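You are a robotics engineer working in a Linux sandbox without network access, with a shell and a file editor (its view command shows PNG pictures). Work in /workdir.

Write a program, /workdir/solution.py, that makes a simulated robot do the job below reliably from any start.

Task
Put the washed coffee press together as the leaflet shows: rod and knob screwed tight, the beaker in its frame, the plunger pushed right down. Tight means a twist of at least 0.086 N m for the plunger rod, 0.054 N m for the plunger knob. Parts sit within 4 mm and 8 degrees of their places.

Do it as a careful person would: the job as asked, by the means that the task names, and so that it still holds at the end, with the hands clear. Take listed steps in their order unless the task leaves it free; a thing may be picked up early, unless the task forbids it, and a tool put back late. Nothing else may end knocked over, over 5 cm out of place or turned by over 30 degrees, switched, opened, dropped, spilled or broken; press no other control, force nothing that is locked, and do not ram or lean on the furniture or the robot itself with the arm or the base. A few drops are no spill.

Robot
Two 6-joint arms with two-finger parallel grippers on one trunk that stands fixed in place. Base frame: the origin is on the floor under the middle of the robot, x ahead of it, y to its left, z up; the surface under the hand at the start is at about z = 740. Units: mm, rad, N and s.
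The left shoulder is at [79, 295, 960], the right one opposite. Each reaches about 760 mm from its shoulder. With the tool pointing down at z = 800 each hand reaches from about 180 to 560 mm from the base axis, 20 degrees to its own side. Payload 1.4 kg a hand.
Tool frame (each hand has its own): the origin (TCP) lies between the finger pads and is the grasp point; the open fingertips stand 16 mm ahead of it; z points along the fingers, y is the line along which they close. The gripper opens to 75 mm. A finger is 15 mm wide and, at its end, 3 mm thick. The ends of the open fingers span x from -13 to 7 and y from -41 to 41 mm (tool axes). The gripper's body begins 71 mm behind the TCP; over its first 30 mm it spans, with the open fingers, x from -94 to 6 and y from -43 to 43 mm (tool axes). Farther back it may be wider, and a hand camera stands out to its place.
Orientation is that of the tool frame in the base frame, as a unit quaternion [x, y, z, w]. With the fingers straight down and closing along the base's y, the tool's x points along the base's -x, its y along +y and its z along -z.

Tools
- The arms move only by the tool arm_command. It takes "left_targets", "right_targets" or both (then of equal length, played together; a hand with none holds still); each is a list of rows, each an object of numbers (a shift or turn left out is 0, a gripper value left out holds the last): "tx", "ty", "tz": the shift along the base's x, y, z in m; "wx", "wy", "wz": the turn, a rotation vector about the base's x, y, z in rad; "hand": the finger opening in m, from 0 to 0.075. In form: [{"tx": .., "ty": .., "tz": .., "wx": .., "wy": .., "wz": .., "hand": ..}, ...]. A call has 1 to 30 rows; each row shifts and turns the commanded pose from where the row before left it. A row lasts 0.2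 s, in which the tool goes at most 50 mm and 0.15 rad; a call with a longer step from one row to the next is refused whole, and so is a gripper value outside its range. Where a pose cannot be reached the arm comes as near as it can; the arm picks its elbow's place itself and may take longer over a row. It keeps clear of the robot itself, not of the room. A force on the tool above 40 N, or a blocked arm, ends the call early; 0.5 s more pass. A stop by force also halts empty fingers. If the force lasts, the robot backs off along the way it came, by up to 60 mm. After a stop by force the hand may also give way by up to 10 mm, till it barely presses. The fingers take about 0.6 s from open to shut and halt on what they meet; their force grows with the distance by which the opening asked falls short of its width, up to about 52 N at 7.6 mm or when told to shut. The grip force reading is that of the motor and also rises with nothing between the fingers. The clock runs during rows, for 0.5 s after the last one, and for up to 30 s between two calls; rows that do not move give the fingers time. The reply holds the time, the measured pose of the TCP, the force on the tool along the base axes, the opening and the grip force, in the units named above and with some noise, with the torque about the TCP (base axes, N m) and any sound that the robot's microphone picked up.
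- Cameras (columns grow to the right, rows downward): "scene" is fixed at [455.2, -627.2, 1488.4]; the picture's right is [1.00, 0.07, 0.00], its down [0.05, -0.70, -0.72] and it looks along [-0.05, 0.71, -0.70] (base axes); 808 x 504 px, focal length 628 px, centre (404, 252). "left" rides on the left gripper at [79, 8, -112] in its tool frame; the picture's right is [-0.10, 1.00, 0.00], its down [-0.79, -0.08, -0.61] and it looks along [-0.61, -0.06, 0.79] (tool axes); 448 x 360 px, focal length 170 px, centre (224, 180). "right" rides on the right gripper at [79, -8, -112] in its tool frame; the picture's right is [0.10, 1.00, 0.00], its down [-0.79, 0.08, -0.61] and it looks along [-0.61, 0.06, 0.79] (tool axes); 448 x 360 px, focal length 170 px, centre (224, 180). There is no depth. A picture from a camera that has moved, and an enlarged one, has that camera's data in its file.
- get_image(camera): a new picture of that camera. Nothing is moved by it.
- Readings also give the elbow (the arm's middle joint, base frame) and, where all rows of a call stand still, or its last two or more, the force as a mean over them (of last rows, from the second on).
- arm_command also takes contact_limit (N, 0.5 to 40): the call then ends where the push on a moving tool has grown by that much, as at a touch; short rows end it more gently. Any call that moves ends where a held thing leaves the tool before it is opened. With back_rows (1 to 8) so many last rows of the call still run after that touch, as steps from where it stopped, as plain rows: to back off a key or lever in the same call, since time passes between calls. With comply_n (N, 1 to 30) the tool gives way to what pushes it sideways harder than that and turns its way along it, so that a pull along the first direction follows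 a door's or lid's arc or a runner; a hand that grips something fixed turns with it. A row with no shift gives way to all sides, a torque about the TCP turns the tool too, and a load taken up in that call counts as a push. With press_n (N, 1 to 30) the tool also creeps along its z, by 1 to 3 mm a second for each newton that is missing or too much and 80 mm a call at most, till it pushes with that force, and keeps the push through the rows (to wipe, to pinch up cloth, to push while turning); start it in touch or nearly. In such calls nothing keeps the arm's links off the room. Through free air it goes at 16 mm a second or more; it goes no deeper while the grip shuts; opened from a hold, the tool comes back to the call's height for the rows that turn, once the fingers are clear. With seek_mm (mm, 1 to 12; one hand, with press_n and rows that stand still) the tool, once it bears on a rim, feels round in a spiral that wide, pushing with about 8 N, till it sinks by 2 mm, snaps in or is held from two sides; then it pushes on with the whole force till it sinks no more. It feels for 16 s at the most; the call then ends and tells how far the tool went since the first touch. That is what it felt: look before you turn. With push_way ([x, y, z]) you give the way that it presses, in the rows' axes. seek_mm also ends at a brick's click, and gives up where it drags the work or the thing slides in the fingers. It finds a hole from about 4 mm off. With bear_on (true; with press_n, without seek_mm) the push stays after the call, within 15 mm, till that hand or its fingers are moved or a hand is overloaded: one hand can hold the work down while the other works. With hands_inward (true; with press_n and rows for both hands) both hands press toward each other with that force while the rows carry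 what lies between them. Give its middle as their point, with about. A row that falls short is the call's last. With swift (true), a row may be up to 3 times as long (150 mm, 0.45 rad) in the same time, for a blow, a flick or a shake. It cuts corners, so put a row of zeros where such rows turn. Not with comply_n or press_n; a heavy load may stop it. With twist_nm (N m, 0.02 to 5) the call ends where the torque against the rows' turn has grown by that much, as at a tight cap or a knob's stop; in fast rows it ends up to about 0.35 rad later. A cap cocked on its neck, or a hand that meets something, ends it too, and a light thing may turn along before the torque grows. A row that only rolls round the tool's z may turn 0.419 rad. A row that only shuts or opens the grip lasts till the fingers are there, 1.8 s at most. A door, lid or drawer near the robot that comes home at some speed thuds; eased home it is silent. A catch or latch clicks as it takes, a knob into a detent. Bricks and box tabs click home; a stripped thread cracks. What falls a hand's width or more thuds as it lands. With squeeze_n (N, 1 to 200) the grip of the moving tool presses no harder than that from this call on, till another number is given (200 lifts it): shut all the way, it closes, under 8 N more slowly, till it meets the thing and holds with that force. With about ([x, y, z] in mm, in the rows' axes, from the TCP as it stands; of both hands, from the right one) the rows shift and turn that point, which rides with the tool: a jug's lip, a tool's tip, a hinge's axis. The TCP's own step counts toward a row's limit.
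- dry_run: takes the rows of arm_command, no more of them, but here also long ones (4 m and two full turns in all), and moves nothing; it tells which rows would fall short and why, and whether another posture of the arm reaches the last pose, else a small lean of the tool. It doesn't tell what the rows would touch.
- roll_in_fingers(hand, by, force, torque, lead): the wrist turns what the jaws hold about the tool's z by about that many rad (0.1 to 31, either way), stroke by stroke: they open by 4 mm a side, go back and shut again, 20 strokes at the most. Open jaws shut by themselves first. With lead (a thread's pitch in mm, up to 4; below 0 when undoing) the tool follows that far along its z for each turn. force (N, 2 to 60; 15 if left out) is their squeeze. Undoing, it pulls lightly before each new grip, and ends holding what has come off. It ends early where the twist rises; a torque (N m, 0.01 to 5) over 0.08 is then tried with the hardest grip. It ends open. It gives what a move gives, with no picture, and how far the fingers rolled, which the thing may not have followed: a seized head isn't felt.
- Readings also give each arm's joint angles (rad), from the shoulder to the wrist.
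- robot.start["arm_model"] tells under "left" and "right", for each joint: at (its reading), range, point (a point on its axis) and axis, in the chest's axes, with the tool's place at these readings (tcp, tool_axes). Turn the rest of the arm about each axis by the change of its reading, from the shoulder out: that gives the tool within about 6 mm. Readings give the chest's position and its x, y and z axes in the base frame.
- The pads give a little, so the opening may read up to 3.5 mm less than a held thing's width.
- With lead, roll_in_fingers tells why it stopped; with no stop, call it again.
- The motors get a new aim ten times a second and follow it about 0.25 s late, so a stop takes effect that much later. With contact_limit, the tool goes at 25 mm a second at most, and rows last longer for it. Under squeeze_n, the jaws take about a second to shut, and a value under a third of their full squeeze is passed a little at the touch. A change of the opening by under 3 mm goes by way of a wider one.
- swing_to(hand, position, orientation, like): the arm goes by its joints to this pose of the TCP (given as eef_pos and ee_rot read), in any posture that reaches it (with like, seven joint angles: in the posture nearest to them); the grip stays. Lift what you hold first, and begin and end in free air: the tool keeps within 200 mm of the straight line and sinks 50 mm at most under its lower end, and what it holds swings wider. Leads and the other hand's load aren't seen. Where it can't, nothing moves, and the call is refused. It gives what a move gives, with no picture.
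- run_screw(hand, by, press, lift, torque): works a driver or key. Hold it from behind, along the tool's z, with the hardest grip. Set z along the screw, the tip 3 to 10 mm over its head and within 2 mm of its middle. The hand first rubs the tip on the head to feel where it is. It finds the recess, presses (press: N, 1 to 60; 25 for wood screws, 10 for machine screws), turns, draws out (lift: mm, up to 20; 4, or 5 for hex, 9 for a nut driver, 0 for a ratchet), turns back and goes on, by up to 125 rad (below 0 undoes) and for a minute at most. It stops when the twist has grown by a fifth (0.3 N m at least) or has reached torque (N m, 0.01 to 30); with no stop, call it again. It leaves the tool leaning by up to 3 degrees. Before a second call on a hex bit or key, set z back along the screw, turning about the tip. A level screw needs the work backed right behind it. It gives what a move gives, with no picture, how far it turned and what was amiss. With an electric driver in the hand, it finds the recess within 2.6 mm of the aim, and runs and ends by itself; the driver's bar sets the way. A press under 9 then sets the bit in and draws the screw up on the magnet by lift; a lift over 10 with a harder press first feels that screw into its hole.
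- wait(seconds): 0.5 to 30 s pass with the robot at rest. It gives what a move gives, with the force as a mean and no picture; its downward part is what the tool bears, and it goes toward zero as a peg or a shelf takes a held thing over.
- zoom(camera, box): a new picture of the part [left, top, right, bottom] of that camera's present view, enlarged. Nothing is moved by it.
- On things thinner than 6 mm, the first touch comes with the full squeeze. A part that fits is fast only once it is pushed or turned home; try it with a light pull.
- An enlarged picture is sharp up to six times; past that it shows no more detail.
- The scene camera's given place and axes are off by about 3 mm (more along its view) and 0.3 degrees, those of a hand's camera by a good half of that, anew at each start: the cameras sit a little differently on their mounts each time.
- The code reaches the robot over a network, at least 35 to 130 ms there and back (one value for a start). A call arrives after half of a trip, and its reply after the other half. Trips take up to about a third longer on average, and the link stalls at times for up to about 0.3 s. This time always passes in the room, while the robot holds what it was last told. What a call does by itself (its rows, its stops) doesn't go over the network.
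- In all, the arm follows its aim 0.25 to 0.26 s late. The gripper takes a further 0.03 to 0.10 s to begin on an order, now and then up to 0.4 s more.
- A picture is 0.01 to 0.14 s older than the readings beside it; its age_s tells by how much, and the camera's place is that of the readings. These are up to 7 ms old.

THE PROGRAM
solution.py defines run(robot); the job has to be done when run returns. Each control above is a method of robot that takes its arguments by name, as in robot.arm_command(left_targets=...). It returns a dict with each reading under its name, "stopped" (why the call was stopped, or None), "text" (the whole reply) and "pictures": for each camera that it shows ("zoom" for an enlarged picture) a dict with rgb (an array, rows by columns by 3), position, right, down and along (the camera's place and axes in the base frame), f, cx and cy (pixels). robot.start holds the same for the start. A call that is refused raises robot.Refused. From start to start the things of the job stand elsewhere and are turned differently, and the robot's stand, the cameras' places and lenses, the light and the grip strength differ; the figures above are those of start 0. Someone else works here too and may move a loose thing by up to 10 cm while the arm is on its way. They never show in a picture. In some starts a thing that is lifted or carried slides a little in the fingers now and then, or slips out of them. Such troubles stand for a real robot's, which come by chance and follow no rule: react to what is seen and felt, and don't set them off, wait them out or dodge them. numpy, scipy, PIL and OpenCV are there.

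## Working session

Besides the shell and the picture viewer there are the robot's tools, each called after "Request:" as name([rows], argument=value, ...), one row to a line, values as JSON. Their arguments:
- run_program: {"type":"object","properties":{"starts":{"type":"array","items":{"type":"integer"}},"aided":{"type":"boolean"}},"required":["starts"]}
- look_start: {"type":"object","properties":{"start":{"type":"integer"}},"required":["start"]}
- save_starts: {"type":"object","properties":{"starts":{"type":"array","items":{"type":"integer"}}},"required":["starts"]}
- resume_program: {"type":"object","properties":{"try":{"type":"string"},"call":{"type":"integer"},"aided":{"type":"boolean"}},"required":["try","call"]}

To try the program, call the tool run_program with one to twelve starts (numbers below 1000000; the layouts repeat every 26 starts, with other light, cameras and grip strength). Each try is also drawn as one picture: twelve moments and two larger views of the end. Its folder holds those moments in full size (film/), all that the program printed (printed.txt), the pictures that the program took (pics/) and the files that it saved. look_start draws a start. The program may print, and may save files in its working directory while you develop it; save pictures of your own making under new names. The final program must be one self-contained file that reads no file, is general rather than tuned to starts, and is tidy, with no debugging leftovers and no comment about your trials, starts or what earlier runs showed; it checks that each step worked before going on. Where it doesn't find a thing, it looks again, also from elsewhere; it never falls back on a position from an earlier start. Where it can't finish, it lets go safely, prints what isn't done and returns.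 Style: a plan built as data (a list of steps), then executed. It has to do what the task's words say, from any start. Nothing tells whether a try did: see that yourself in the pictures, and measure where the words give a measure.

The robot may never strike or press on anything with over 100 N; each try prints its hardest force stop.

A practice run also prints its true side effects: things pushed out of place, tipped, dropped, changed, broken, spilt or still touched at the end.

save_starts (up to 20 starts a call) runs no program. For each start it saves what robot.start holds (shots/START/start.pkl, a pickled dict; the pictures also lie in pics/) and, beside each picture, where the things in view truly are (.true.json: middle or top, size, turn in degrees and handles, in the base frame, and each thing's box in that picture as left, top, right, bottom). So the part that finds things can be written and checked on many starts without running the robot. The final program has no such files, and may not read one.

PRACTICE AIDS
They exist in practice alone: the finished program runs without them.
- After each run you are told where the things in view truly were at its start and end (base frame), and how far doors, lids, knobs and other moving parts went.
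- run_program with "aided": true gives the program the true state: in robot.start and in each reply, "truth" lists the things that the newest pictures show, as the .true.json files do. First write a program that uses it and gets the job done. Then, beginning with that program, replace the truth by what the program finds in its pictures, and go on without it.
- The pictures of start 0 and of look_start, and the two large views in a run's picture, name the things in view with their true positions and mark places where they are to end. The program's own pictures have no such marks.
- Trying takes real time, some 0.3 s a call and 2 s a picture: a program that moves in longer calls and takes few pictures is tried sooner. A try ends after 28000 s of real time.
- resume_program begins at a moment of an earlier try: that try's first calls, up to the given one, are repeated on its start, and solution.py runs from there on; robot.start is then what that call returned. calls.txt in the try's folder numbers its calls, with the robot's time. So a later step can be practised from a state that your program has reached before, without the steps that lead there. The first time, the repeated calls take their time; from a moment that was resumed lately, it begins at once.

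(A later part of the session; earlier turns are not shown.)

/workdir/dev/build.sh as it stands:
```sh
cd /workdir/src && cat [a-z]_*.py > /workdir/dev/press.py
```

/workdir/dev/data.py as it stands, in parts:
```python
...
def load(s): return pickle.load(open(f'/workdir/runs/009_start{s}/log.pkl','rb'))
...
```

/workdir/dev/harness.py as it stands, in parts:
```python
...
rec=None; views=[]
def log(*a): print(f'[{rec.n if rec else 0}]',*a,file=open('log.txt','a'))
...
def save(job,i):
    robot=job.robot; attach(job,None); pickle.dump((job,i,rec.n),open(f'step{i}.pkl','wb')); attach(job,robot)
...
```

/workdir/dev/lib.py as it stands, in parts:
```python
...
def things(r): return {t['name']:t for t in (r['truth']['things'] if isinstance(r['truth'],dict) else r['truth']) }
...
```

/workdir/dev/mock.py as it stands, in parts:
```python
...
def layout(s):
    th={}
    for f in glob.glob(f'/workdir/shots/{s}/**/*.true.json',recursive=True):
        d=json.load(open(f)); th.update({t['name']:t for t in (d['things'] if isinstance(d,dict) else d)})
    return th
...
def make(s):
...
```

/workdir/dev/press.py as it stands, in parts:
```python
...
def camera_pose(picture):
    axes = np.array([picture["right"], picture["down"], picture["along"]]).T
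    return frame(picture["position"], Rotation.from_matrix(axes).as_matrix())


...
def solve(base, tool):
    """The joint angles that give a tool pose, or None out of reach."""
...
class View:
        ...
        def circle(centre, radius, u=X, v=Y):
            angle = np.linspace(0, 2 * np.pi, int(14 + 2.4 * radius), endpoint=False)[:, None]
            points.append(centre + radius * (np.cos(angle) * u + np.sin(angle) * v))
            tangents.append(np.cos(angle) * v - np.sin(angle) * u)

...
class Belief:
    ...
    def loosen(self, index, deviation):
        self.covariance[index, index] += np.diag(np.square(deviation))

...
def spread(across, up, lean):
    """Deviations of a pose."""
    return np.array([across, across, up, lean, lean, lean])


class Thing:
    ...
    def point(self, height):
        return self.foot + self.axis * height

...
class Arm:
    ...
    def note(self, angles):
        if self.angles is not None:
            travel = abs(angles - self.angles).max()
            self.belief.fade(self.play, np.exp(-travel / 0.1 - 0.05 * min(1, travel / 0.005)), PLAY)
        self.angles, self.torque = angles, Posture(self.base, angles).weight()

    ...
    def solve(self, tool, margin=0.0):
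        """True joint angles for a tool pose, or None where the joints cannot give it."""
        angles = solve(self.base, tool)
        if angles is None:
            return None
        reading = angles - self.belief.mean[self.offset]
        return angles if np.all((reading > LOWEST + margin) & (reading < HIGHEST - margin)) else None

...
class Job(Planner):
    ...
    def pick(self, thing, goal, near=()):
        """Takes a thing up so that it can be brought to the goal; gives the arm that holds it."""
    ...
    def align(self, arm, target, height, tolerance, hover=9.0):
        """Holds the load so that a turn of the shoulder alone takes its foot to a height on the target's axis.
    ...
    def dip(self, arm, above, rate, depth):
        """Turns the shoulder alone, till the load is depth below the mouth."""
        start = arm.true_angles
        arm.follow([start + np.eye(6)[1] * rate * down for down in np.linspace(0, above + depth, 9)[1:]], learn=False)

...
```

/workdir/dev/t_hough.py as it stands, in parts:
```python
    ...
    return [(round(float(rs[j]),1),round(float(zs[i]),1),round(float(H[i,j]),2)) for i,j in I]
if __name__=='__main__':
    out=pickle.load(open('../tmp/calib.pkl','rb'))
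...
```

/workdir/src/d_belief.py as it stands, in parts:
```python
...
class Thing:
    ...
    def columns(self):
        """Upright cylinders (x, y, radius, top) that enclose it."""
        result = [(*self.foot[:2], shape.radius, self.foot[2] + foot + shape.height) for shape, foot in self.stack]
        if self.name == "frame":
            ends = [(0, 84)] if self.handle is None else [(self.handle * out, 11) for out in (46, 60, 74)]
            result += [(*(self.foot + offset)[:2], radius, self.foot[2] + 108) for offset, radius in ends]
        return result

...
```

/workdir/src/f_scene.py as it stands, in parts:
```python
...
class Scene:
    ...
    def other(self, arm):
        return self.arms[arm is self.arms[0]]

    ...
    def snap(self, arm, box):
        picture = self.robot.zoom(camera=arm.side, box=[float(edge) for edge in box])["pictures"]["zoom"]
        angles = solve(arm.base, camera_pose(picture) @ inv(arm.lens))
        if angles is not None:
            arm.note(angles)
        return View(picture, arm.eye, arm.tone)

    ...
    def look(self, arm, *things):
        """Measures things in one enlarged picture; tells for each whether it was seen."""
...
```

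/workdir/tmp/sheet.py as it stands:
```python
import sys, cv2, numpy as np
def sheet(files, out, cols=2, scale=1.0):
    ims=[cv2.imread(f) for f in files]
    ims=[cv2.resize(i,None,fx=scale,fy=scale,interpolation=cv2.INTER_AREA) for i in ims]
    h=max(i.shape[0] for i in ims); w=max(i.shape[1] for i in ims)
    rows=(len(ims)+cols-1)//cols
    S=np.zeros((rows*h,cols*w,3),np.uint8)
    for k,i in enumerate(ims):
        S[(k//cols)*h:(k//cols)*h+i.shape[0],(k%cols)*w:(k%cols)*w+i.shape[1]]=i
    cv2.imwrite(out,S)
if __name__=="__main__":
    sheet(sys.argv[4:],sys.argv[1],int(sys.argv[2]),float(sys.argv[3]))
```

```bash
cd /workdir; cat dev/harness.py dev/hooks.py dev/sheet.py dev/mock.py; cat > /tmp/an.py <<'E'
import pickle, numpy as np
np.set_printoptions(precision=1,suppress=True,linewidth=200)
o=pickle.load(open('runs/015_start4/out.pkl','rb'))
import itertools
for key,g in itertools.groupby(o,lambda r:r[:2]):
    g=list(g); print(key)
    for t,n,aim,q,qc,d in g:
        print('  q-aim',(q-aim)*1000,' qc-q',(qc-q)*1000,' seen',np.round(d,2))
    e=np.array([(r[3]-r[2])*1000 for r in g]); print('  sd',e.std(0), 'seen sd', np.round(np.array([r[5] for r in g]).std(0),2))
E
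python3 /tmp/an.py
```

```text
"""Development wrapper: logs, overlays, checkpoints."""
import sys,pickle,os,traceback,time
import numpy as np,cv2
import press as P
np.set_printoptions(precision=1,suppress=True,linewidth=200)
class Rec:
    def __init__(s,robot): s.r=robot; s.n=0; s.start=robot.start; s.Refused=robot.Refused; s.last=None; s.truth={}
    def __getattr__(s,name):
        if name.startswith('__'): raise AttributeError(name)
        def f(**k):
            s.n+=1; r=getattr(s.r,name)(**k); s.last=r
            if r.get('truth'): s.truth.update({t['name']:t for t in r['truth']})
            for l in r['text'].split('\n'):
                if any(w in l for w in('sound','heard','short','thud','click','crack','slid')): log('  TEXT',l[:200])
            return r
        return f
rec=None; views=[]
def log(*a): print(f'[{rec.n if rec else 0}]',*a,file=open('log.txt','a'))
def wrap(cls,name,after=None,before=None):
    f=getattr(cls,name)
    def g(s,*a,**k):
        if before: before(s,*a,**k)
        r=f(s,*a,**k)
        if after: after(r,s,*a,**k)
        return r
    setattr(cls,name,g)
fits=[]
wrap(P.View,'fit',lambda r,s,*a:fits.append((s,r)))
def draw(view,fit,col):
    if fit is None: return
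    for u,w in zip(view.project(fit.points),fit.weights): cv2.circle(view.over,tuple(np.round(u*4).astype(int).tolist()),3,col if w>.4 else (255,0,0),-1,cv2.LINE_AA,2)
def flush():
    while views:
        v=views.pop(); cv2.imwrite(f'v{v.n:04d}.jpg',v.over[...,::-1],[1,92])
def snapped(v,s,arm,box):
    flush(); v.n=rec.n; v.over=v.rgb.copy(); cv2.putText(v.over,f'{rec.n} {arm.side[0]}',(3,14),0,.5,(255,255,0)); views.append(v); cv2.imwrite(f'r{v.n:04d}.png',v.rgb[...,::-1])
    if DUMP:
        robot=s.robot; s.robot=None
        for a in s.arms: a.robot=None
        pickle.dump((s,arm.side,dict(rgb=v.rgb,f=v.focal,cx=v.centre[0]+.5,cy=v.centre[1]+.5)),open(f's{v.n:04d}.pkl','wb')); attach(s,robot)
wrap(P.Scene,'snap',snapped); DUMP=True
sur=[0]
wrap(P.Belief,'surprise',lambda r,*a:sur.__setitem__(0,r))
pre={}
def tracked(ok,s,arm,view,t):
    f=max([f for v,f in fits if f],key=lambda f:f.quality,default=None); draw(view,f,(0,255,0) if ok else (0,160,255))
    if not ok or VERBOSE: log(f'   {arm.side[0]} {t.name[:6]}',('ok' if ok else 'NO'),f'q{f.quality:.2f} n{len(f.points)} s{sur[0]:.1f}' if f else '-',f'sd{pre["sd"]:.1f}',t.foot-pre['p'] if ok else '')
def pretrack(s,arm,view,t): fits.clear(); sur[0]=-1; pre.update(p=t.foot,sd=s.doubt(arm,t)[1])
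wrap(P.Scene,'track',tracked,pretrack); VERBOSE=True
def spotted(r,s,arm,view,things,roam=0):
    if things: log('   spot',arm.side[0],[(t.name[:6],*t.foot[:2].round().astype(int).tolist(),round(float(t.merit),1)) for t in r])
wrap(P.Scene,'spot',spotted)
def attach(job,robot):
    job.robot=robot
    for a in job.arms: a.robot=robot
def save(job,i):
    robot=job.robot; attach(job,None); pickle.dump((job,i,rec.n),open(f'step{i}.pkl','wb')); attach(job,robot)
def run(robot,resume=None,stop=99,extra=None):
    global rec
    rec=Rec(robot); first=0
    if resume: job,first,rec.n=pickle.load(open(resume,'rb')); attach(job,rec)
    else: job=P.Job(rec)
    try:
        for i,(step,*args) in list(enumerate(P.PLAN))[first:stop]:
            save(job,i); log('STEP',i,step.__name__,args); step(job,*args)
        save(job,min(stop,len(P.PLAN))); log('END')
        if extra: extra(job)
    except Exception: print(traceback.format_exc()[-900:])
    flush()
from harness import *
import harness as H
from press import *
wrap(Job,'choose_grasp',lambda r,s,t,*a:log('grasp',t.name,r[0].side,'tilt %.2f'%np.arccos(-r[1][2,2]),r[0].solve(r[1])*57.3))
wrap(Arm,'grip',lambda r,s,o,*a,**k:log(' grip',s.side[0],o,'->',s.opening))
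wrap(Arm,'glide',lambda r,s,g,*a,**k:log(' glide',s.side[0],'miss',difference(g,s.tool)*[1,1,1,57,57,57]))
st={}
wrap(Arm,'nudge',lambda r,s,d:log('  nudge',(d*1e3)[2:5],((s.angles-st['q'])*1e3)),lambda s,d:st.update(q=s.angles))
wrap(Planner,'travel',lambda r,s,a,g:log(' travel',a.side[0],g[:3,3],'miss',difference(g,a.tool)*[1,1,1,57,57,57]))
def looked(r,s,arm,*T):
    if len(T)==2:
        a,b=sorted(T,key=lambda t:t.name=='cross plate'); log('  rel',a.foot-b.foot,'lean',lean_between(a.axis,b.axis)[:2]*57.3)
wrap(Scene,'look',looked)
import sys,glob,cv2,numpy as np
run=sorted(glob.glob(f'/workdir/runs/{sys.argv[1]}*'))[-1]; cols=int(sys.argv[2]); ims=[]
for a in sys.argv[3:]:
    f=f'{run}/r{int(a[1:]):04d}.png' if a[0]=='r' else f'{run}/v{int(a):04d}.jpg'
    ims.append(cv2.imread(f))
while len(ims)%cols: ims.append(0*ims[0])
cv2.imwrite('/workdir/tmp/a.png',np.vstack([np.hstack(ims[i:i+cols]) for i in range(0,len(ims),cols)]))
"""Plans offline from true layouts, with an ideal robot."""
import pickle,glob,json,sys
import press as P; from press import *
from vis import true_base
SHORT={'cross plate':'cross','mesh disc':'mesh','spring plate':'spring'}
def layout(s):
    th={}
    for f in glob.glob(f'/workdir/shots/{s}/**/*.true.json',recursive=True):
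        d=json.load(open(f)); th.update({t['name']:t for t in (d['things'] if isinstance(d,dict) else d)})
    return th
class Fake:
    class Refused(Exception): pass
def make(s):
    r=Fake(); r.start=pickle.load(open(f'/workdir/shots/{s}/start.pkl','rb')); job=Job(r); th=layout(s)
    for n,t in job.things.items():
        t.put(frame([*true_base(th,SHORT.get(n,n))[:2],TABLE+t.shape.rest]),spread(.3,.1,.003)); t.merit=2
    a=np.radians(th['press frame']['yaw']); job.things['frame'].handle=np.array([np.cos(a),np.sin(a),0])
    job.seek=lambda *a:None; job.survey()
    for arm in job.arms: arm.note(arm.home)
    return job
(0.26, 'w1')
  q-aim [-1.8  0.7  3.7  2.5  0.4  1.4]  qc-q [-1.5 -0.3 -1.4  1.2 -0.3 -1.1]  seen [-0.   0.1 -0.4]
  q-aim [-1.3  0.6  3.5  6.6  1.7  1.5]  qc-q [-1.4  0.3 -1.5  2.6 -1.5 -1.2]  seen [-0.5  0.3 -0. ]
  q-aim [-1.6 -0.   3.3  0.5  2.1 -0.6]  qc-q [-2.4  0.6 -1.2  2.  -0.5 -0.3]  seen [-0.4  0.3 -0.2]
  q-aim [-3.3  0.3  3.3 -0.9 -1.  -0.7]  qc-q [-1.5  0.2 -0.9  1.2  0.2  0.8]  seen [-1.1  0.1 -0.3]
  q-aim [-2.   0.1  2.9  0.9  1.1 -0.7]  qc-q [-1.1 -0.3 -1.4  1.8 -0.5  0.1]  seen [-0.7  0.1 -0.4]
  q-aim [-4.9  0.5  1.7  1.3 -3.6 -0.6]  qc-q [-1.  -0.7 -0.1  1.8  0.2 -0.2]  seen [-1.5  0.4 -0.1]
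  q-aim [-2.9  0.5  1.5  4.4  1.2  1.4]  qc-q [-1.1  0.3 -0.4  0.7 -0.6 -1.3]  seen [-1.1  0.2 -0.3]
  sd [1.2 0.2 0.8 2.4 1.8 1. ] seen sd [0.5 0.1 0.1]
(0.26, 'w2')
  q-aim [ 0.1  1.4  3.9 -3.5 -0.7  1.2]  qc-q [-1.3  0.3 -1.   1.5 -0.8 -1.4]  seen [-0.9  0.2 -0.3]
  q-aim [-2.1  1.7  3.4  0.2 -0.9  1. ]  qc-q [-1.7 -0.6 -0.8  1.3  0.3 -1.9]  seen [-1.2  0.1 -0.3]
  q-aim [-1.7  1.5  2.1  5.  -1.   1.1]  qc-q [-1.4  0.5 -1.1  1.6  0.4 -1.6]  seen [-1.2  0.2 -0.2]
  q-aim [-0.6  1.4  2.   1.4 -0.6  1.1]  qc-q [-1.3  0.9 -2.3  1.5 -0.3 -1.3]  seen [-1.3  0.1 -0.3]
  q-aim [-1.9  1.5  1.6  5.6 -0.6  1.1]  qc-q [-1.6 -0.1 -1.4  1.5 -0.  -2.1]  seen [-1.5 -0.1 -0.3]
  q-aim [ 3.   0.1  2.  -1.   0.2  1. ]  qc-q [-2.  -0.6 -0.6  1.6 -0.4 -1. ]  seen [-0.7  0.  -0.4]
  q-aim [-0.9 -0.3  2.   1.  -0.8  1.1]  qc-q [-1.4  0.8 -2.5  2.5 -0.6 -1.3]  seen [-1.9  0.2 -0.3]
  sd [1.6 0.7 0.8 3.  0.4 0.1] seen sd [0.4 0.1 0.1]
(0.26, 'a1')
  q-aim [-1.4  5.5  0.9  1.   0.5  1.8]  qc-q [-1.7 -0.8 -1.5  1.8 -0.5  0.1]  seen [-2.   0.1 -0.3]
  q-aim [1.5 4.9 2.2 1.3 1.7 4.4]  qc-q [-1.1 -0.3 -0.2  0.1  0.3 -0. ]  seen [-1.2  0.1 -0.3]
  q-aim [ 0.4  3.5 -0.3  3.6  1.9  3.4]  qc-q [-1.2 -0.2 -1.1  1.5 -0.5 -0. ]  seen [-2.4  0.3 -0.3]
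  q-aim [-1.5  3.6  3.3  1.3  0.8  4.3]  qc-q [-1.5 -0.4 -0.2  1.2 -0.1 -2. ]  seen [-1.7  0.2 -0.2]
  q-aim [-1.7  4.6 -2.3  4.1  0.7  2. ]  qc-q [-1.7  0.4 -1.3  1.3 -0.7 -0.8]  seen [-2.   0.3 -0.3]
  q-aim [-0.3  3.8  3.   0.9  2.   4.3]  qc-q [-1.1  0.3 -1.9  2.4 -0.7  0. ]  seen [-2.3  0.4 -0.3]
  q-aim [-0.3  2.4 -1.8  7.1  3.1  4.6]  qc-q [-1.  -0.3 -1.3  2.   0.2 -1. ]  seen [-2.2  0.2 -0.2]
  sd [1.1 1.  2.1 2.1 0.9 1.1] seen sd [0.4 0.1 0.1]
(0.6, 'w1')
  q-aim [3.  1.7 4.5 6.1 1.8 2.9]  qc-q [-0.9 -1.1 -1.3  3.7 -0.1 -0.3]  seen [ 1.   0.  -0.1]
  q-aim [-1.8  1.3  3.9  0.4 -1.2  1. ]  qc-q [-2.8 -0.1 -2.4  3.5 -0.9 -0.4]  seen [-0.3  0.  -0.4]
  q-aim [-4.   1.4  2.4  1.4 -2.3  0.9]  qc-q [-2.1 -0.5 -1.   2.2 -0.8 -0.9]  seen [-0.9  0.2 -0.2]
  q-aim [-2.2  3.2  1.8  3.3 -0.2  0.9]  qc-q [-1.1 -2.5  0.1  3.1  0.1  0.2]  seen [-0.7  0.   0.1]
  q-aim [0.4 1.6 1.7 6.4 0.5 1. ]  qc-q [-2.2 -0.8 -1.8  2.8 -1.1 -0.5]  seen [-0.2 -0.1 -0.3]
  q-aim [-5.2  3.3  0.2  0.8 -2.4 -0.9]  qc-q [-1.3 -1.  -0.7  2.5 -0.2  0.3]  seen [-1.3 -0.1 -0. ]
  q-aim [-3.8  3.  -3.3  5.9 -1.2  1. ]  qc-q [-1.3 -1.9 -0.7  3.9 -0.3 -0.2]  seen [-1.2 -0.   0. ]
  sd [2.6 0.8 2.4 2.5 1.4 1. ] seen sd [0.7 0.1 0.2]
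(0.6, 'w2')
  q-aim [ 2.2 -1.3  4.1  4.7 -2.4  1.1]  qc-q [-2.4 -0.5 -1.3  2.5 -1.4 -0.3]  seen [-0.3  0.1 -0.2]
  q-aim [ 2.4 -1.   3.1 11.9  1.2  1.1]  qc-q [-2.3  0.2 -0.9  1.7 -1.   0.3]  seen [-0.2  0.1 -0. ]
  q-aim [ 2.6 -1.4  2.6 -2.4  2.6  1.1]  qc-q [-1.1 -0.6 -0.6  2.7 -0.1  0.4]  seen [-0.3  0.2 -0. ]
  q-aim [ 0.1 -1.4  2.5  5.5  2.   1.1]  qc-q [-3.1 -0.8 -0.8  2.  -1.1 -0.5]  seen [-0.9  0.1 -0.2]
  q-aim [-0.1 -1.   1.2  7.5  2.4  1. ]  qc-q [-1.7 -0.3 -1.4  1.5 -0.4  0.7]  seen [-1.2  0.1 -0.2]
  q-aim [-0.1 -0.9  1.2  1.  -1.8  1. ]  qc-q [-2.7 -1.4 -0.5  2.3 -1.8 -0.3]  seen [-1.6  0.2  0. ]
  q-aim [ 2.2 -1.5  2.6  1.8 -3.9  1.1]  qc-q [-2.5 -0.9 -1.7  3.3 -0.7 -0.6]  seen [-0.9  0.1 -0.2]
  sd [1.2 0.2 0.9 4.3 2.4 0. ] seen sd [0.5 0.1 0.1]
(0.6, 'a1')
  q-aim [ 1.   4.3  4.2  1.5 -1.2  0.6]  qc-q [-2.  -2.1 -0.9  2.7 -0.1 -1.6]  seen [-0.4  0.1 -0. ]
  q-aim [-2.   1.5  2.3  2.7  2.4 -0.7]  qc-q [-2.1 -2.1 -0.4  4.  -0.8  0.3]  seen [-1.4  0.5  0.2]
  q-aim [-0.2  0.3  2.4  2.1  1.8  2.6]  qc-q [-2.4 -1.  -0.8  2.  -1.5 -0.6]  seen [-0.9  0.1  0.1]
  q-aim [ 4.8  7.3  5.5 -4.6  5.3  1.2]  qc-q [-1.9 -2.3 -0.4  3.8 -0.3 -0.3]  seen [-0.6  0.1  0.1]
  q-aim [-0.1  3.   3.4  0.1  3.   5. ]  qc-q [-2.1 -1.4 -0.8  2.1 -0.7 -0.2]  seen [-1.5  0.1 -0.2]
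  q-aim [ 2.7  6.7  4.4 -2.6  6.   6. ]  qc-q [-1.5 -1.8 -0.3  2.3 -1.1 -1. ]  seen [-1.7  0.2  0.2]
  q-aim [2.  4.2 1.7 4.1 4.6 2.9]  qc-q [-2.2 -2.8 -1.1  3.8 -1.1  0.1]  seen [-2.   0.3 -0. ]
  sd [2.1 2.4 1.2 2.9 2.3 2.2] seen sd [0.6 0.1 0.1]
```

```bash
cd /workdir; ls runs/014_start4 | head -8; grep -v nudge runs/014_start4/log.txt | tail -62 | cut -c1-150; tail -3 runs/014_start4/calls.txt | cut -c1-200; ls -la --time-style=full-iso runs/014_start4/step*.pkl
```

```text
calls.txt
film
film.png
pics
printed.txt
r0004.png
r0005.png
r0009.png
148 231.2 s arm_command
149 231.3 s zoom
150 231.7 s zoom
-rw-r--r-- 1 agent agent 100663 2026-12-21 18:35:50.847910568 +0000 runs/014_start4/step0.pkl
-rw-r--r-- 1 agent agent 101380 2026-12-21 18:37:41.431769466 +0000 runs/014_start4/step1.pkl
-rw-r--r-- 1 agent agent 101395 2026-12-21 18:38:57.736372358 +0000 runs/014_start4/step2.pkl
-rw-r--r-- 1 agent agent 101409 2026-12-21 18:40:15.122191169 +0000 runs/014_start4/step3.pklgrep: runs/014_start4/log.txt: No such file or directory
```

View /workdir/start0/pics/000_scene.png

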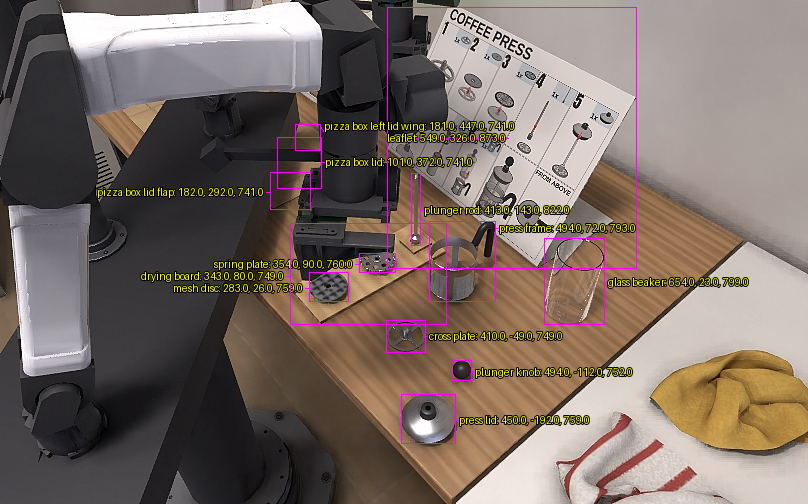

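```bash
cd /workdir; cat > dev/t_plot.py <<'E'
import sys; sys.path.insert(0,'/workdir/dev')
from mock import *
def canvas():
    im=np.full((420,330,3),255,np.uint8); return im
def px(p): return (int(165-p[1]*.38),int(400-p[0]*.5*.76-60+60))
def draw(job,s,extra=()):
    im=np.full((300,380,3),255,np.uint8); f=lambda p:(int(190-p[1]*.4),int(295-p[0]*.4))
    for a in job.arms: cv2.circle(im,f(a.base),5,(0,0,0),-1)
    for x,y,r,t in job.board: cv2.circle(im,f((x,y)),int(r*.4),(200,220,240),-1)
    for n,t in job.things.items():
        for x,y,r,top in t.columns(): cv2.circle(im,f((x,y)),int(r*.4),(0,0,200) if top>800 else (0,140,0),1)
        cv2.putText(im,n[:2],f(t.foot+[-6,12,0]),0,.35,(0,0,0))
    th=layout(s)
    if 'leaflet' in th:
        l=th['leaflet']; c=np.array(l.get('middle') or l.get('top')); a=np.radians(l['yaw']); cv2.drawMarker(im,f(c),(200,0,0),0,8)
    for p in extra: cv2.drawMarker(im,f(p),(200,0,200),1,10,2)
    cv2.putText(im,str(s),(5,15),0,.5,(0,0,0)); cv2.rectangle(im,(0,0),(379,299),(0,0,0)); return im
def sheet(ims,cols=4):
    while len(ims)%cols: ims.append(0*ims[0]+255)
    cv2.imwrite('/workdir/tmp/a.png',np.vstack([np.hstack(ims[i:i+cols]) for i in range(0,len(ims),cols)]))
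if __name__=='__main__':
    sheet([draw(make(s),s) for s in range(13)]); print(layout(4)['leaflet'], list(layout(4)))
E
python3 dev/t_plot.py
```

```text
Traceback (most recent call last):
  File "/workdir/dev/t_plot.py", line 22, in <module>
    sheet([draw(make(s),s) for s in range(13)]); print(layout(4)['leaflet'], list(layout(4)))
           ~~~~^^^^^^^^^^^
  File "/workdir/dev/t_plot.py", line 15, in draw
    l=th['leaflet']; c=np.array(l.get('middle') or l.get('top')); a=np.radians(l['yaw']); cv2.drawMarker(im,f(c),(200,0,0),0,8)
                                                                                                            ~^^^
  File "/workdir/dev/t_plot.py", line 7, in <lambda>
    im=np.full((300,380,3),255,np.uint8); f=lambda p:(int(190-p[1]*.4),int(295-p[0]*.4))
                                                              ~^^^
IndexError: too many indices for array: array is 0-dimensional, but 1 were indexed
```

View /workdir/tmp/a.png

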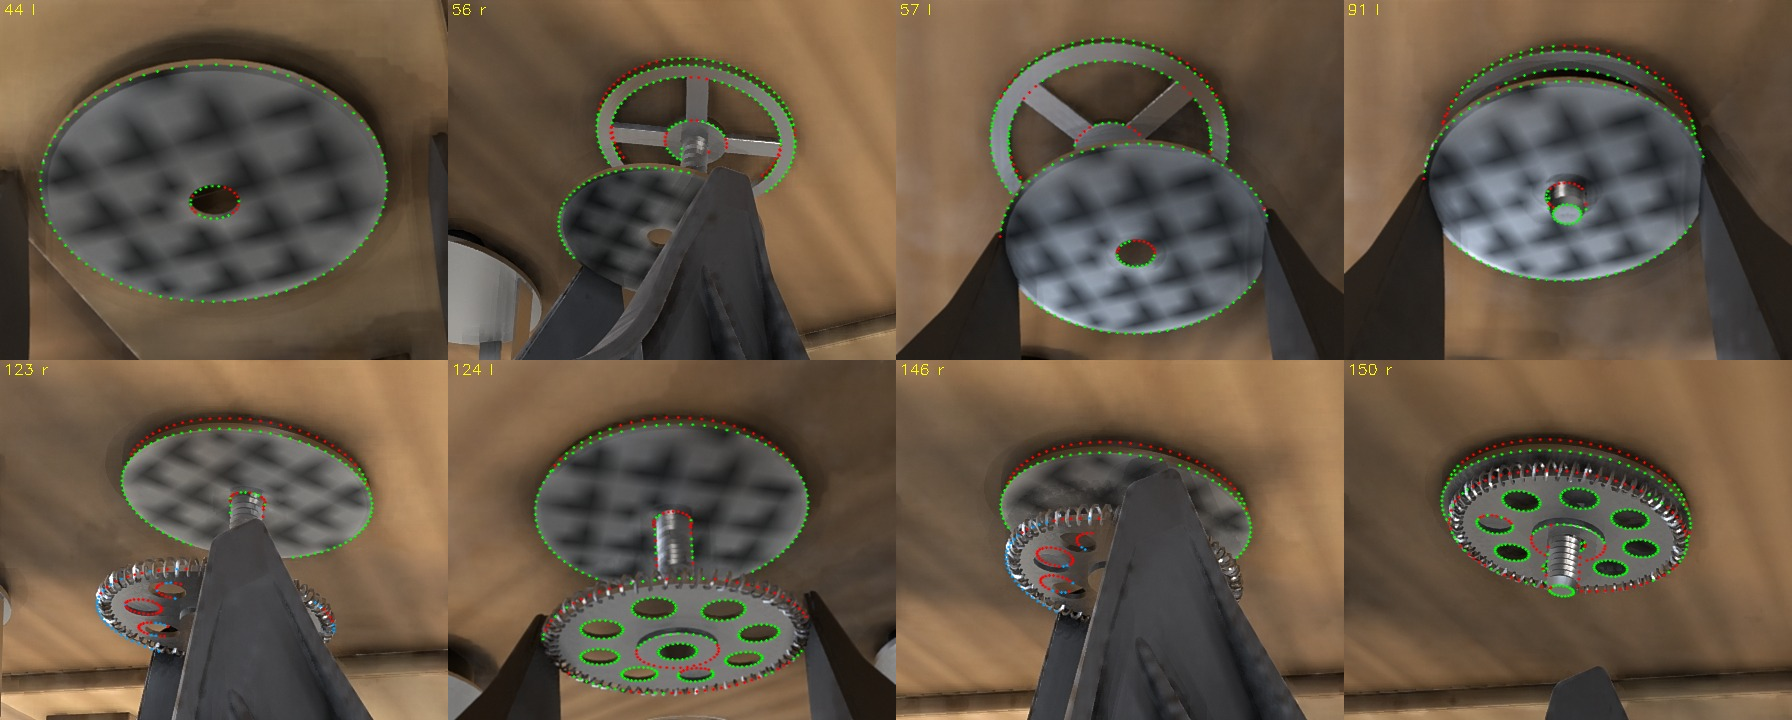

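```bash
cd /workdir; python3 - <<'E'
import sys; sys.path.insert(0,'dev')
from mock import *
print(layout(4)['leaflet']); print(list(layout(4)))
E
sed -i "s/c=np.array(l.get('middle') or l.get('top'))/c=np.array([v for v in l.values() if isinstance(v,list) and len(v)==3][0])/" dev/t_plot.py; python3 dev/t_plot.py >/dev/null
```

```text
Traceback (most recent call last):
  File "<stdin>", line 3, in <module>
KeyError: 'leaflet'
Traceback (most recent call last):
  File "/workdir/dev/t_plot.py", line 22, in <module>
    sheet([draw(make(s),s) for s in range(13)]); print(layout(4)['leaflet'], list(layout(4)))
                                                       ~~~~~~~~~^^^^^^^^^^^
KeyError: 'leaflet'
```

View /workdir/tmp/a.png

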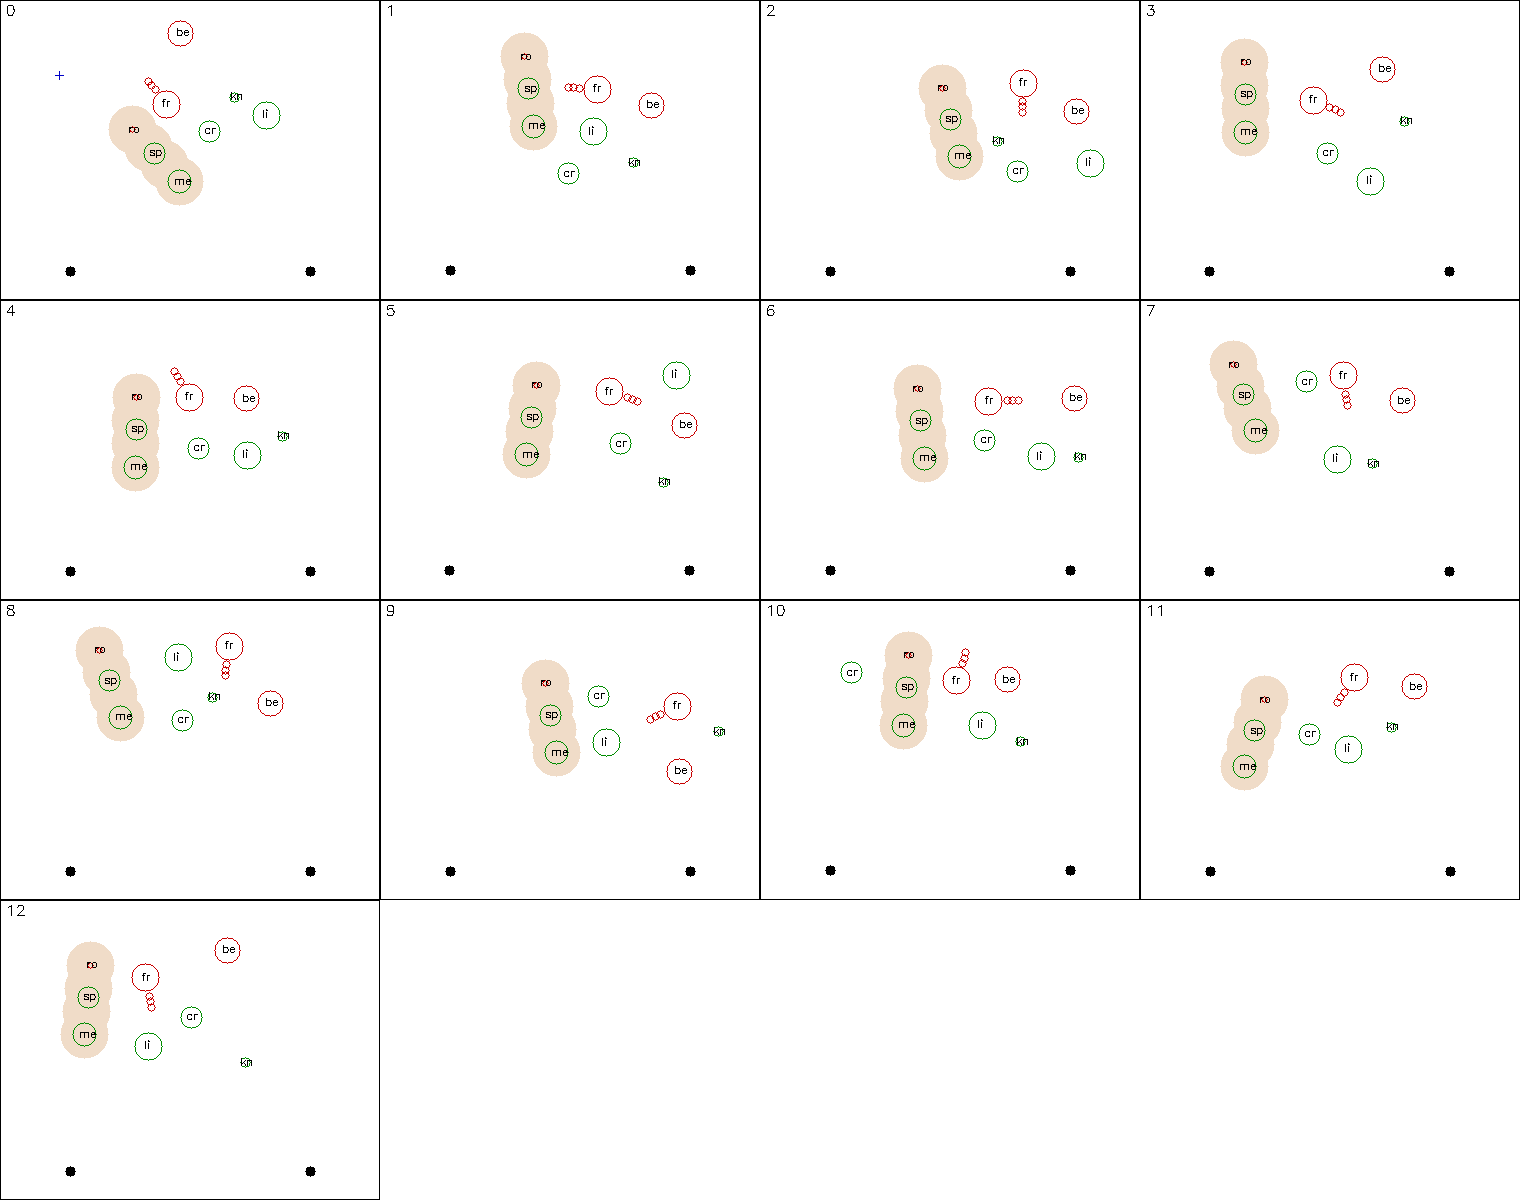

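```bash
cd /workdir; python3 - <<'E'
import re
p='src/f_scene.py'; s=open(p).read()
s=s.replace('''        angles = solve(arm.base, camera_pose(picture) @ inv(arm.lens))
        if angles is not None:
            arm.note(angles)
''','')
open(p,'w').write(s)
E
sh dev/build.sh
cat > solution.py <<'E'
import sys; sys.path.insert(0,'/workdir/dev')
import harness as H, hooks
from press import *
def extra(job):
    rod,base=job.things['rod'],job.things['cross plate']
    arm=job.pick(rod,base.point(18),[base])
    H.save(job,'picked'); H.log('picked')
    r=job.align(arm,base,18,0.5); job.r=r
    H.save(job,'aligned'); H.log('aligned')
    job.dip(arm,*r,7)
    job.belief.loosen(base.index, spread(2, 0, 0)); job.belief.loosen(rod.index, spread(1, 1, .01))
    for e in (arm,job.other(arm),arm,job.other(arm)): job.look(e,base,rod)
    H.save(job,'dipped'); H.log('dipped',{k:v for k,v in H.rec.truth.items() if 'rod' in k or 'cross' in k})
def run(robot): H.run(robot,'/workdir/runs/014_start4/step3.pkl',3,extra)
E
```

```text
(no output)
```

Request:
resume_program(try="014_start4", call=150)

```text
start 4: the program ran to its end; ended at 283 s after 29 calls; force stops 0; side effects: press rod is still touched; picture: runs/016_start4/film.png
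truly, at the start (base frame, mm): cross plate middle [367.0, -20.0, 749.0], turned -124.0 degrees; mesh disc middle [320.0, 136.0, 759.0], turned -90.0 degrees; spring plate middle [415.0, 135.0, 760.0], turned -90.0 degrees; press lid middle [350.0, -143.0, 759.0], turned -54.0 degrees; glass beaker middle [491.0, -142.0, 799.0], turned 106.0 degrees; press frame middle [513.0, 12.0, 793.0], turned 31.0 degrees; plunger rod middle [495.0, 135.0, 822.0], turned 180.0 degrees; plunger knob middle [397.0, -231.0, 752.0], turned -162.0 degrees; drying board middle [400.0, 135.0, 749.0], turned -90.0 degrees; pizza box lid flap middle [435.0, 378.0, 741.0], turned to 0.0 degrees (shut 90.0, open 0.0); tea towel middle [387.0, -407.0, 757.0]
truly, at the end (base frame, mm): cross plate middle [364.0, -17.0, 749.0], turned -124.0 degrees; mesh disc middle [363.0, -17.0, 743.0], turned -147.0 degrees; spring plate middle [363.0, -17.0, 745.0], turned -121.0 degrees; press lid middle [350.0, -143.0, 759.0], turned -54.0 degrees; glass beaker middle [491.0, -142.0, 799.0], turned 106.0 degrees; press frame middle [513.0, 12.0, 793.0], turned 31.0 degrees; plunger rod middle [358.0, -20.0, 856.0], turned 152.0 degrees; plunger knob middle [397.0, -231.0, 752.0], turned -162.0 degrees; drying board middle [400.0, 135.0, 749.0], turned -91.0 degrees; tea towel middle [387.0, -407.0, 757.0]; leaflet middle [740.0, 48.0, 873.0], turned -79.0 degrees; pizza box lid flap middle [435.0, 378.0, 741.0], turned to 0.0 degrees (shut 90.0, open 0.0)
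truly, parts that move: pizza box lid flap turns from 90 (shut) to 0 (open) degrees: 0 at the start, 0 to 0 on the way, 0 at the end; pizza box lid turns from 90 (shut) to 0 (open) degrees: 0 at the start, 0 to 0 on the way, 0 at the end; pizza box left lid wing turns from 90 (shut) to 0 (open) degrees: 0 at the start, 0 to 0 on the way, 0 at the end
Traceback (most recent call last):
  File "/workdir/dev/harness.py", line 67, in run
    if extra: extra(job)
              ~~~~~^^^^^
  File "solution.py", line 8, in extra
    r=job.align(arm,base,18,0.5); job.r=r
  File "/workdir/dev/press.py", line 1196, in align
    raise Trouble(f"lost sight of the {thing.name} or the {target.name}")
press.Trouble: lost sight of the rod or the cross plate
```

```bash
cd /workdir; cut -c1-150 runs/016_start4/log.txt; ls runs/016_start4/v*
```

```text
[150] END
[150] grasp rod left tilt 0.26 [-19.7  39.1  74.7  51.3   0.    0. ]
[152]  grip l 30 -> 48.6
[154]  travel l [487.3 146.5 933. ] miss [-2.5 -0.  -1.5  0.3  0.7 -0.4]
[155]    l rod ok q0.45 n205 s1.4 sd1.9 [-0.1  0.1 -0. ]
[156]  glide l miss [-1.7  1.2 -3.4  0.2  0.4 -0.1]
[157]   nudge [ 0.1 11.7 -3. ] [-0.8 -1.1  0.3 20.8 -2.4  0.1]
[158]   nudge [-0.1 -8.6 -2.8] [-0.2 -0.2  0.2 -6.7 -0.9 -0. ]
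[159]    l rod ok q0.45 n205 s1.3 sd1.5 [ 0.  0. -0.]
[160]  glide l miss [-0.7 -0.  -2.6  0.1  0.3 -0.2]
[161]  glide l miss [-0.8 -0.1 -1.4  0.1  0.3 -0.1]
[162]   nudge [0.  4.4 2.2] [-1.5  0.3 -0.5 14.4  0.2 -0.1]
[163]   nudge [-0.1 -9.4 -2. ] [-2.8  0.4 -1.4 -6.6 -3.4 -1.9]
[164]   nudge [-0.  -1.3 -6.6] [ 0.7 -0.8  1.2 -3.4 -4.5 -0.1]
[165]    l rod ok q0.44 n205 s1.9 sd1.4 [ 0.1  0.  -0. ]
[166]  glide l miss [ 1.4 -0.  -1.4 -0.  -0.4  0. ]
[167]  glide l miss [-1.5  0.5 -1.7  0.1  0.3 -0. ]
[168]   nudge [0.1 8.1 0.4] [ 1.6 -0.8  0.7 12.   2.2 -0. ]
[169]   nudge [-0.  -4.4  2. ] [ 1.1  0.9 -0.6 -2.   2.   0. ]
[170]  grip l 0 -> 4.4
[171]  grip l 0 -> 4.4
[172]  glide l miss [ 1.4 -0.4  4.8 -0.3 -0.8  0. ]
[172] picked
[174]  travel l [359.8  -8.8 919.3] miss [ 3.5  0.5  4.3 -0.1 -0.5 -0.4]
[175]    l rod ok q0.65 n138 s0.8 sd3.4 [-0.6 -0.2 -0.2]
[175]    l cross  NO q0.32 n385 s-1.0 sd1.8 
[175]   rel [-5.3 -0.5 43.5] lean [-0.6 -0.9]
[177]  travel r [277.8 -79.  913.5] miss [ 0.2  0.  -0.7  0.1 -0.4  0.6]
[178]    r cross  NO q0.29 n436 s-1.0 sd2.5 
[178]    spot r []
[178]    r rod ok q0.66 n140 s0.8 sd2.9 [-0.3  0.3 -0. ]
[178]   rel [-5.6 -0.1 43.5] lean [-0.5 -0.7]
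[179]    l cross  NO q0.35 n391 s-1.0 sd1.5 
[179]    l rod ok q0.67 n138 s0.6 sd0.3 [-0.  -0.1 -0.1]
[179]   rel [-5.6 -0.2 43.3] lean [-0.4 -0.8]
runs/016_start4/v0155.jpg
runs/016_start4/v0159.jpg
runs/016_start4/v0165.jpg
runs/016_start4/v0175.jpg
runs/016_start4/v0178.jpg
runs/016_start4/v0179.jpg
```

```bash
cd /workdir; python3 dev/sheet.py 016 3 155 165 175 178 179 r178
```

```text
(no output)
```

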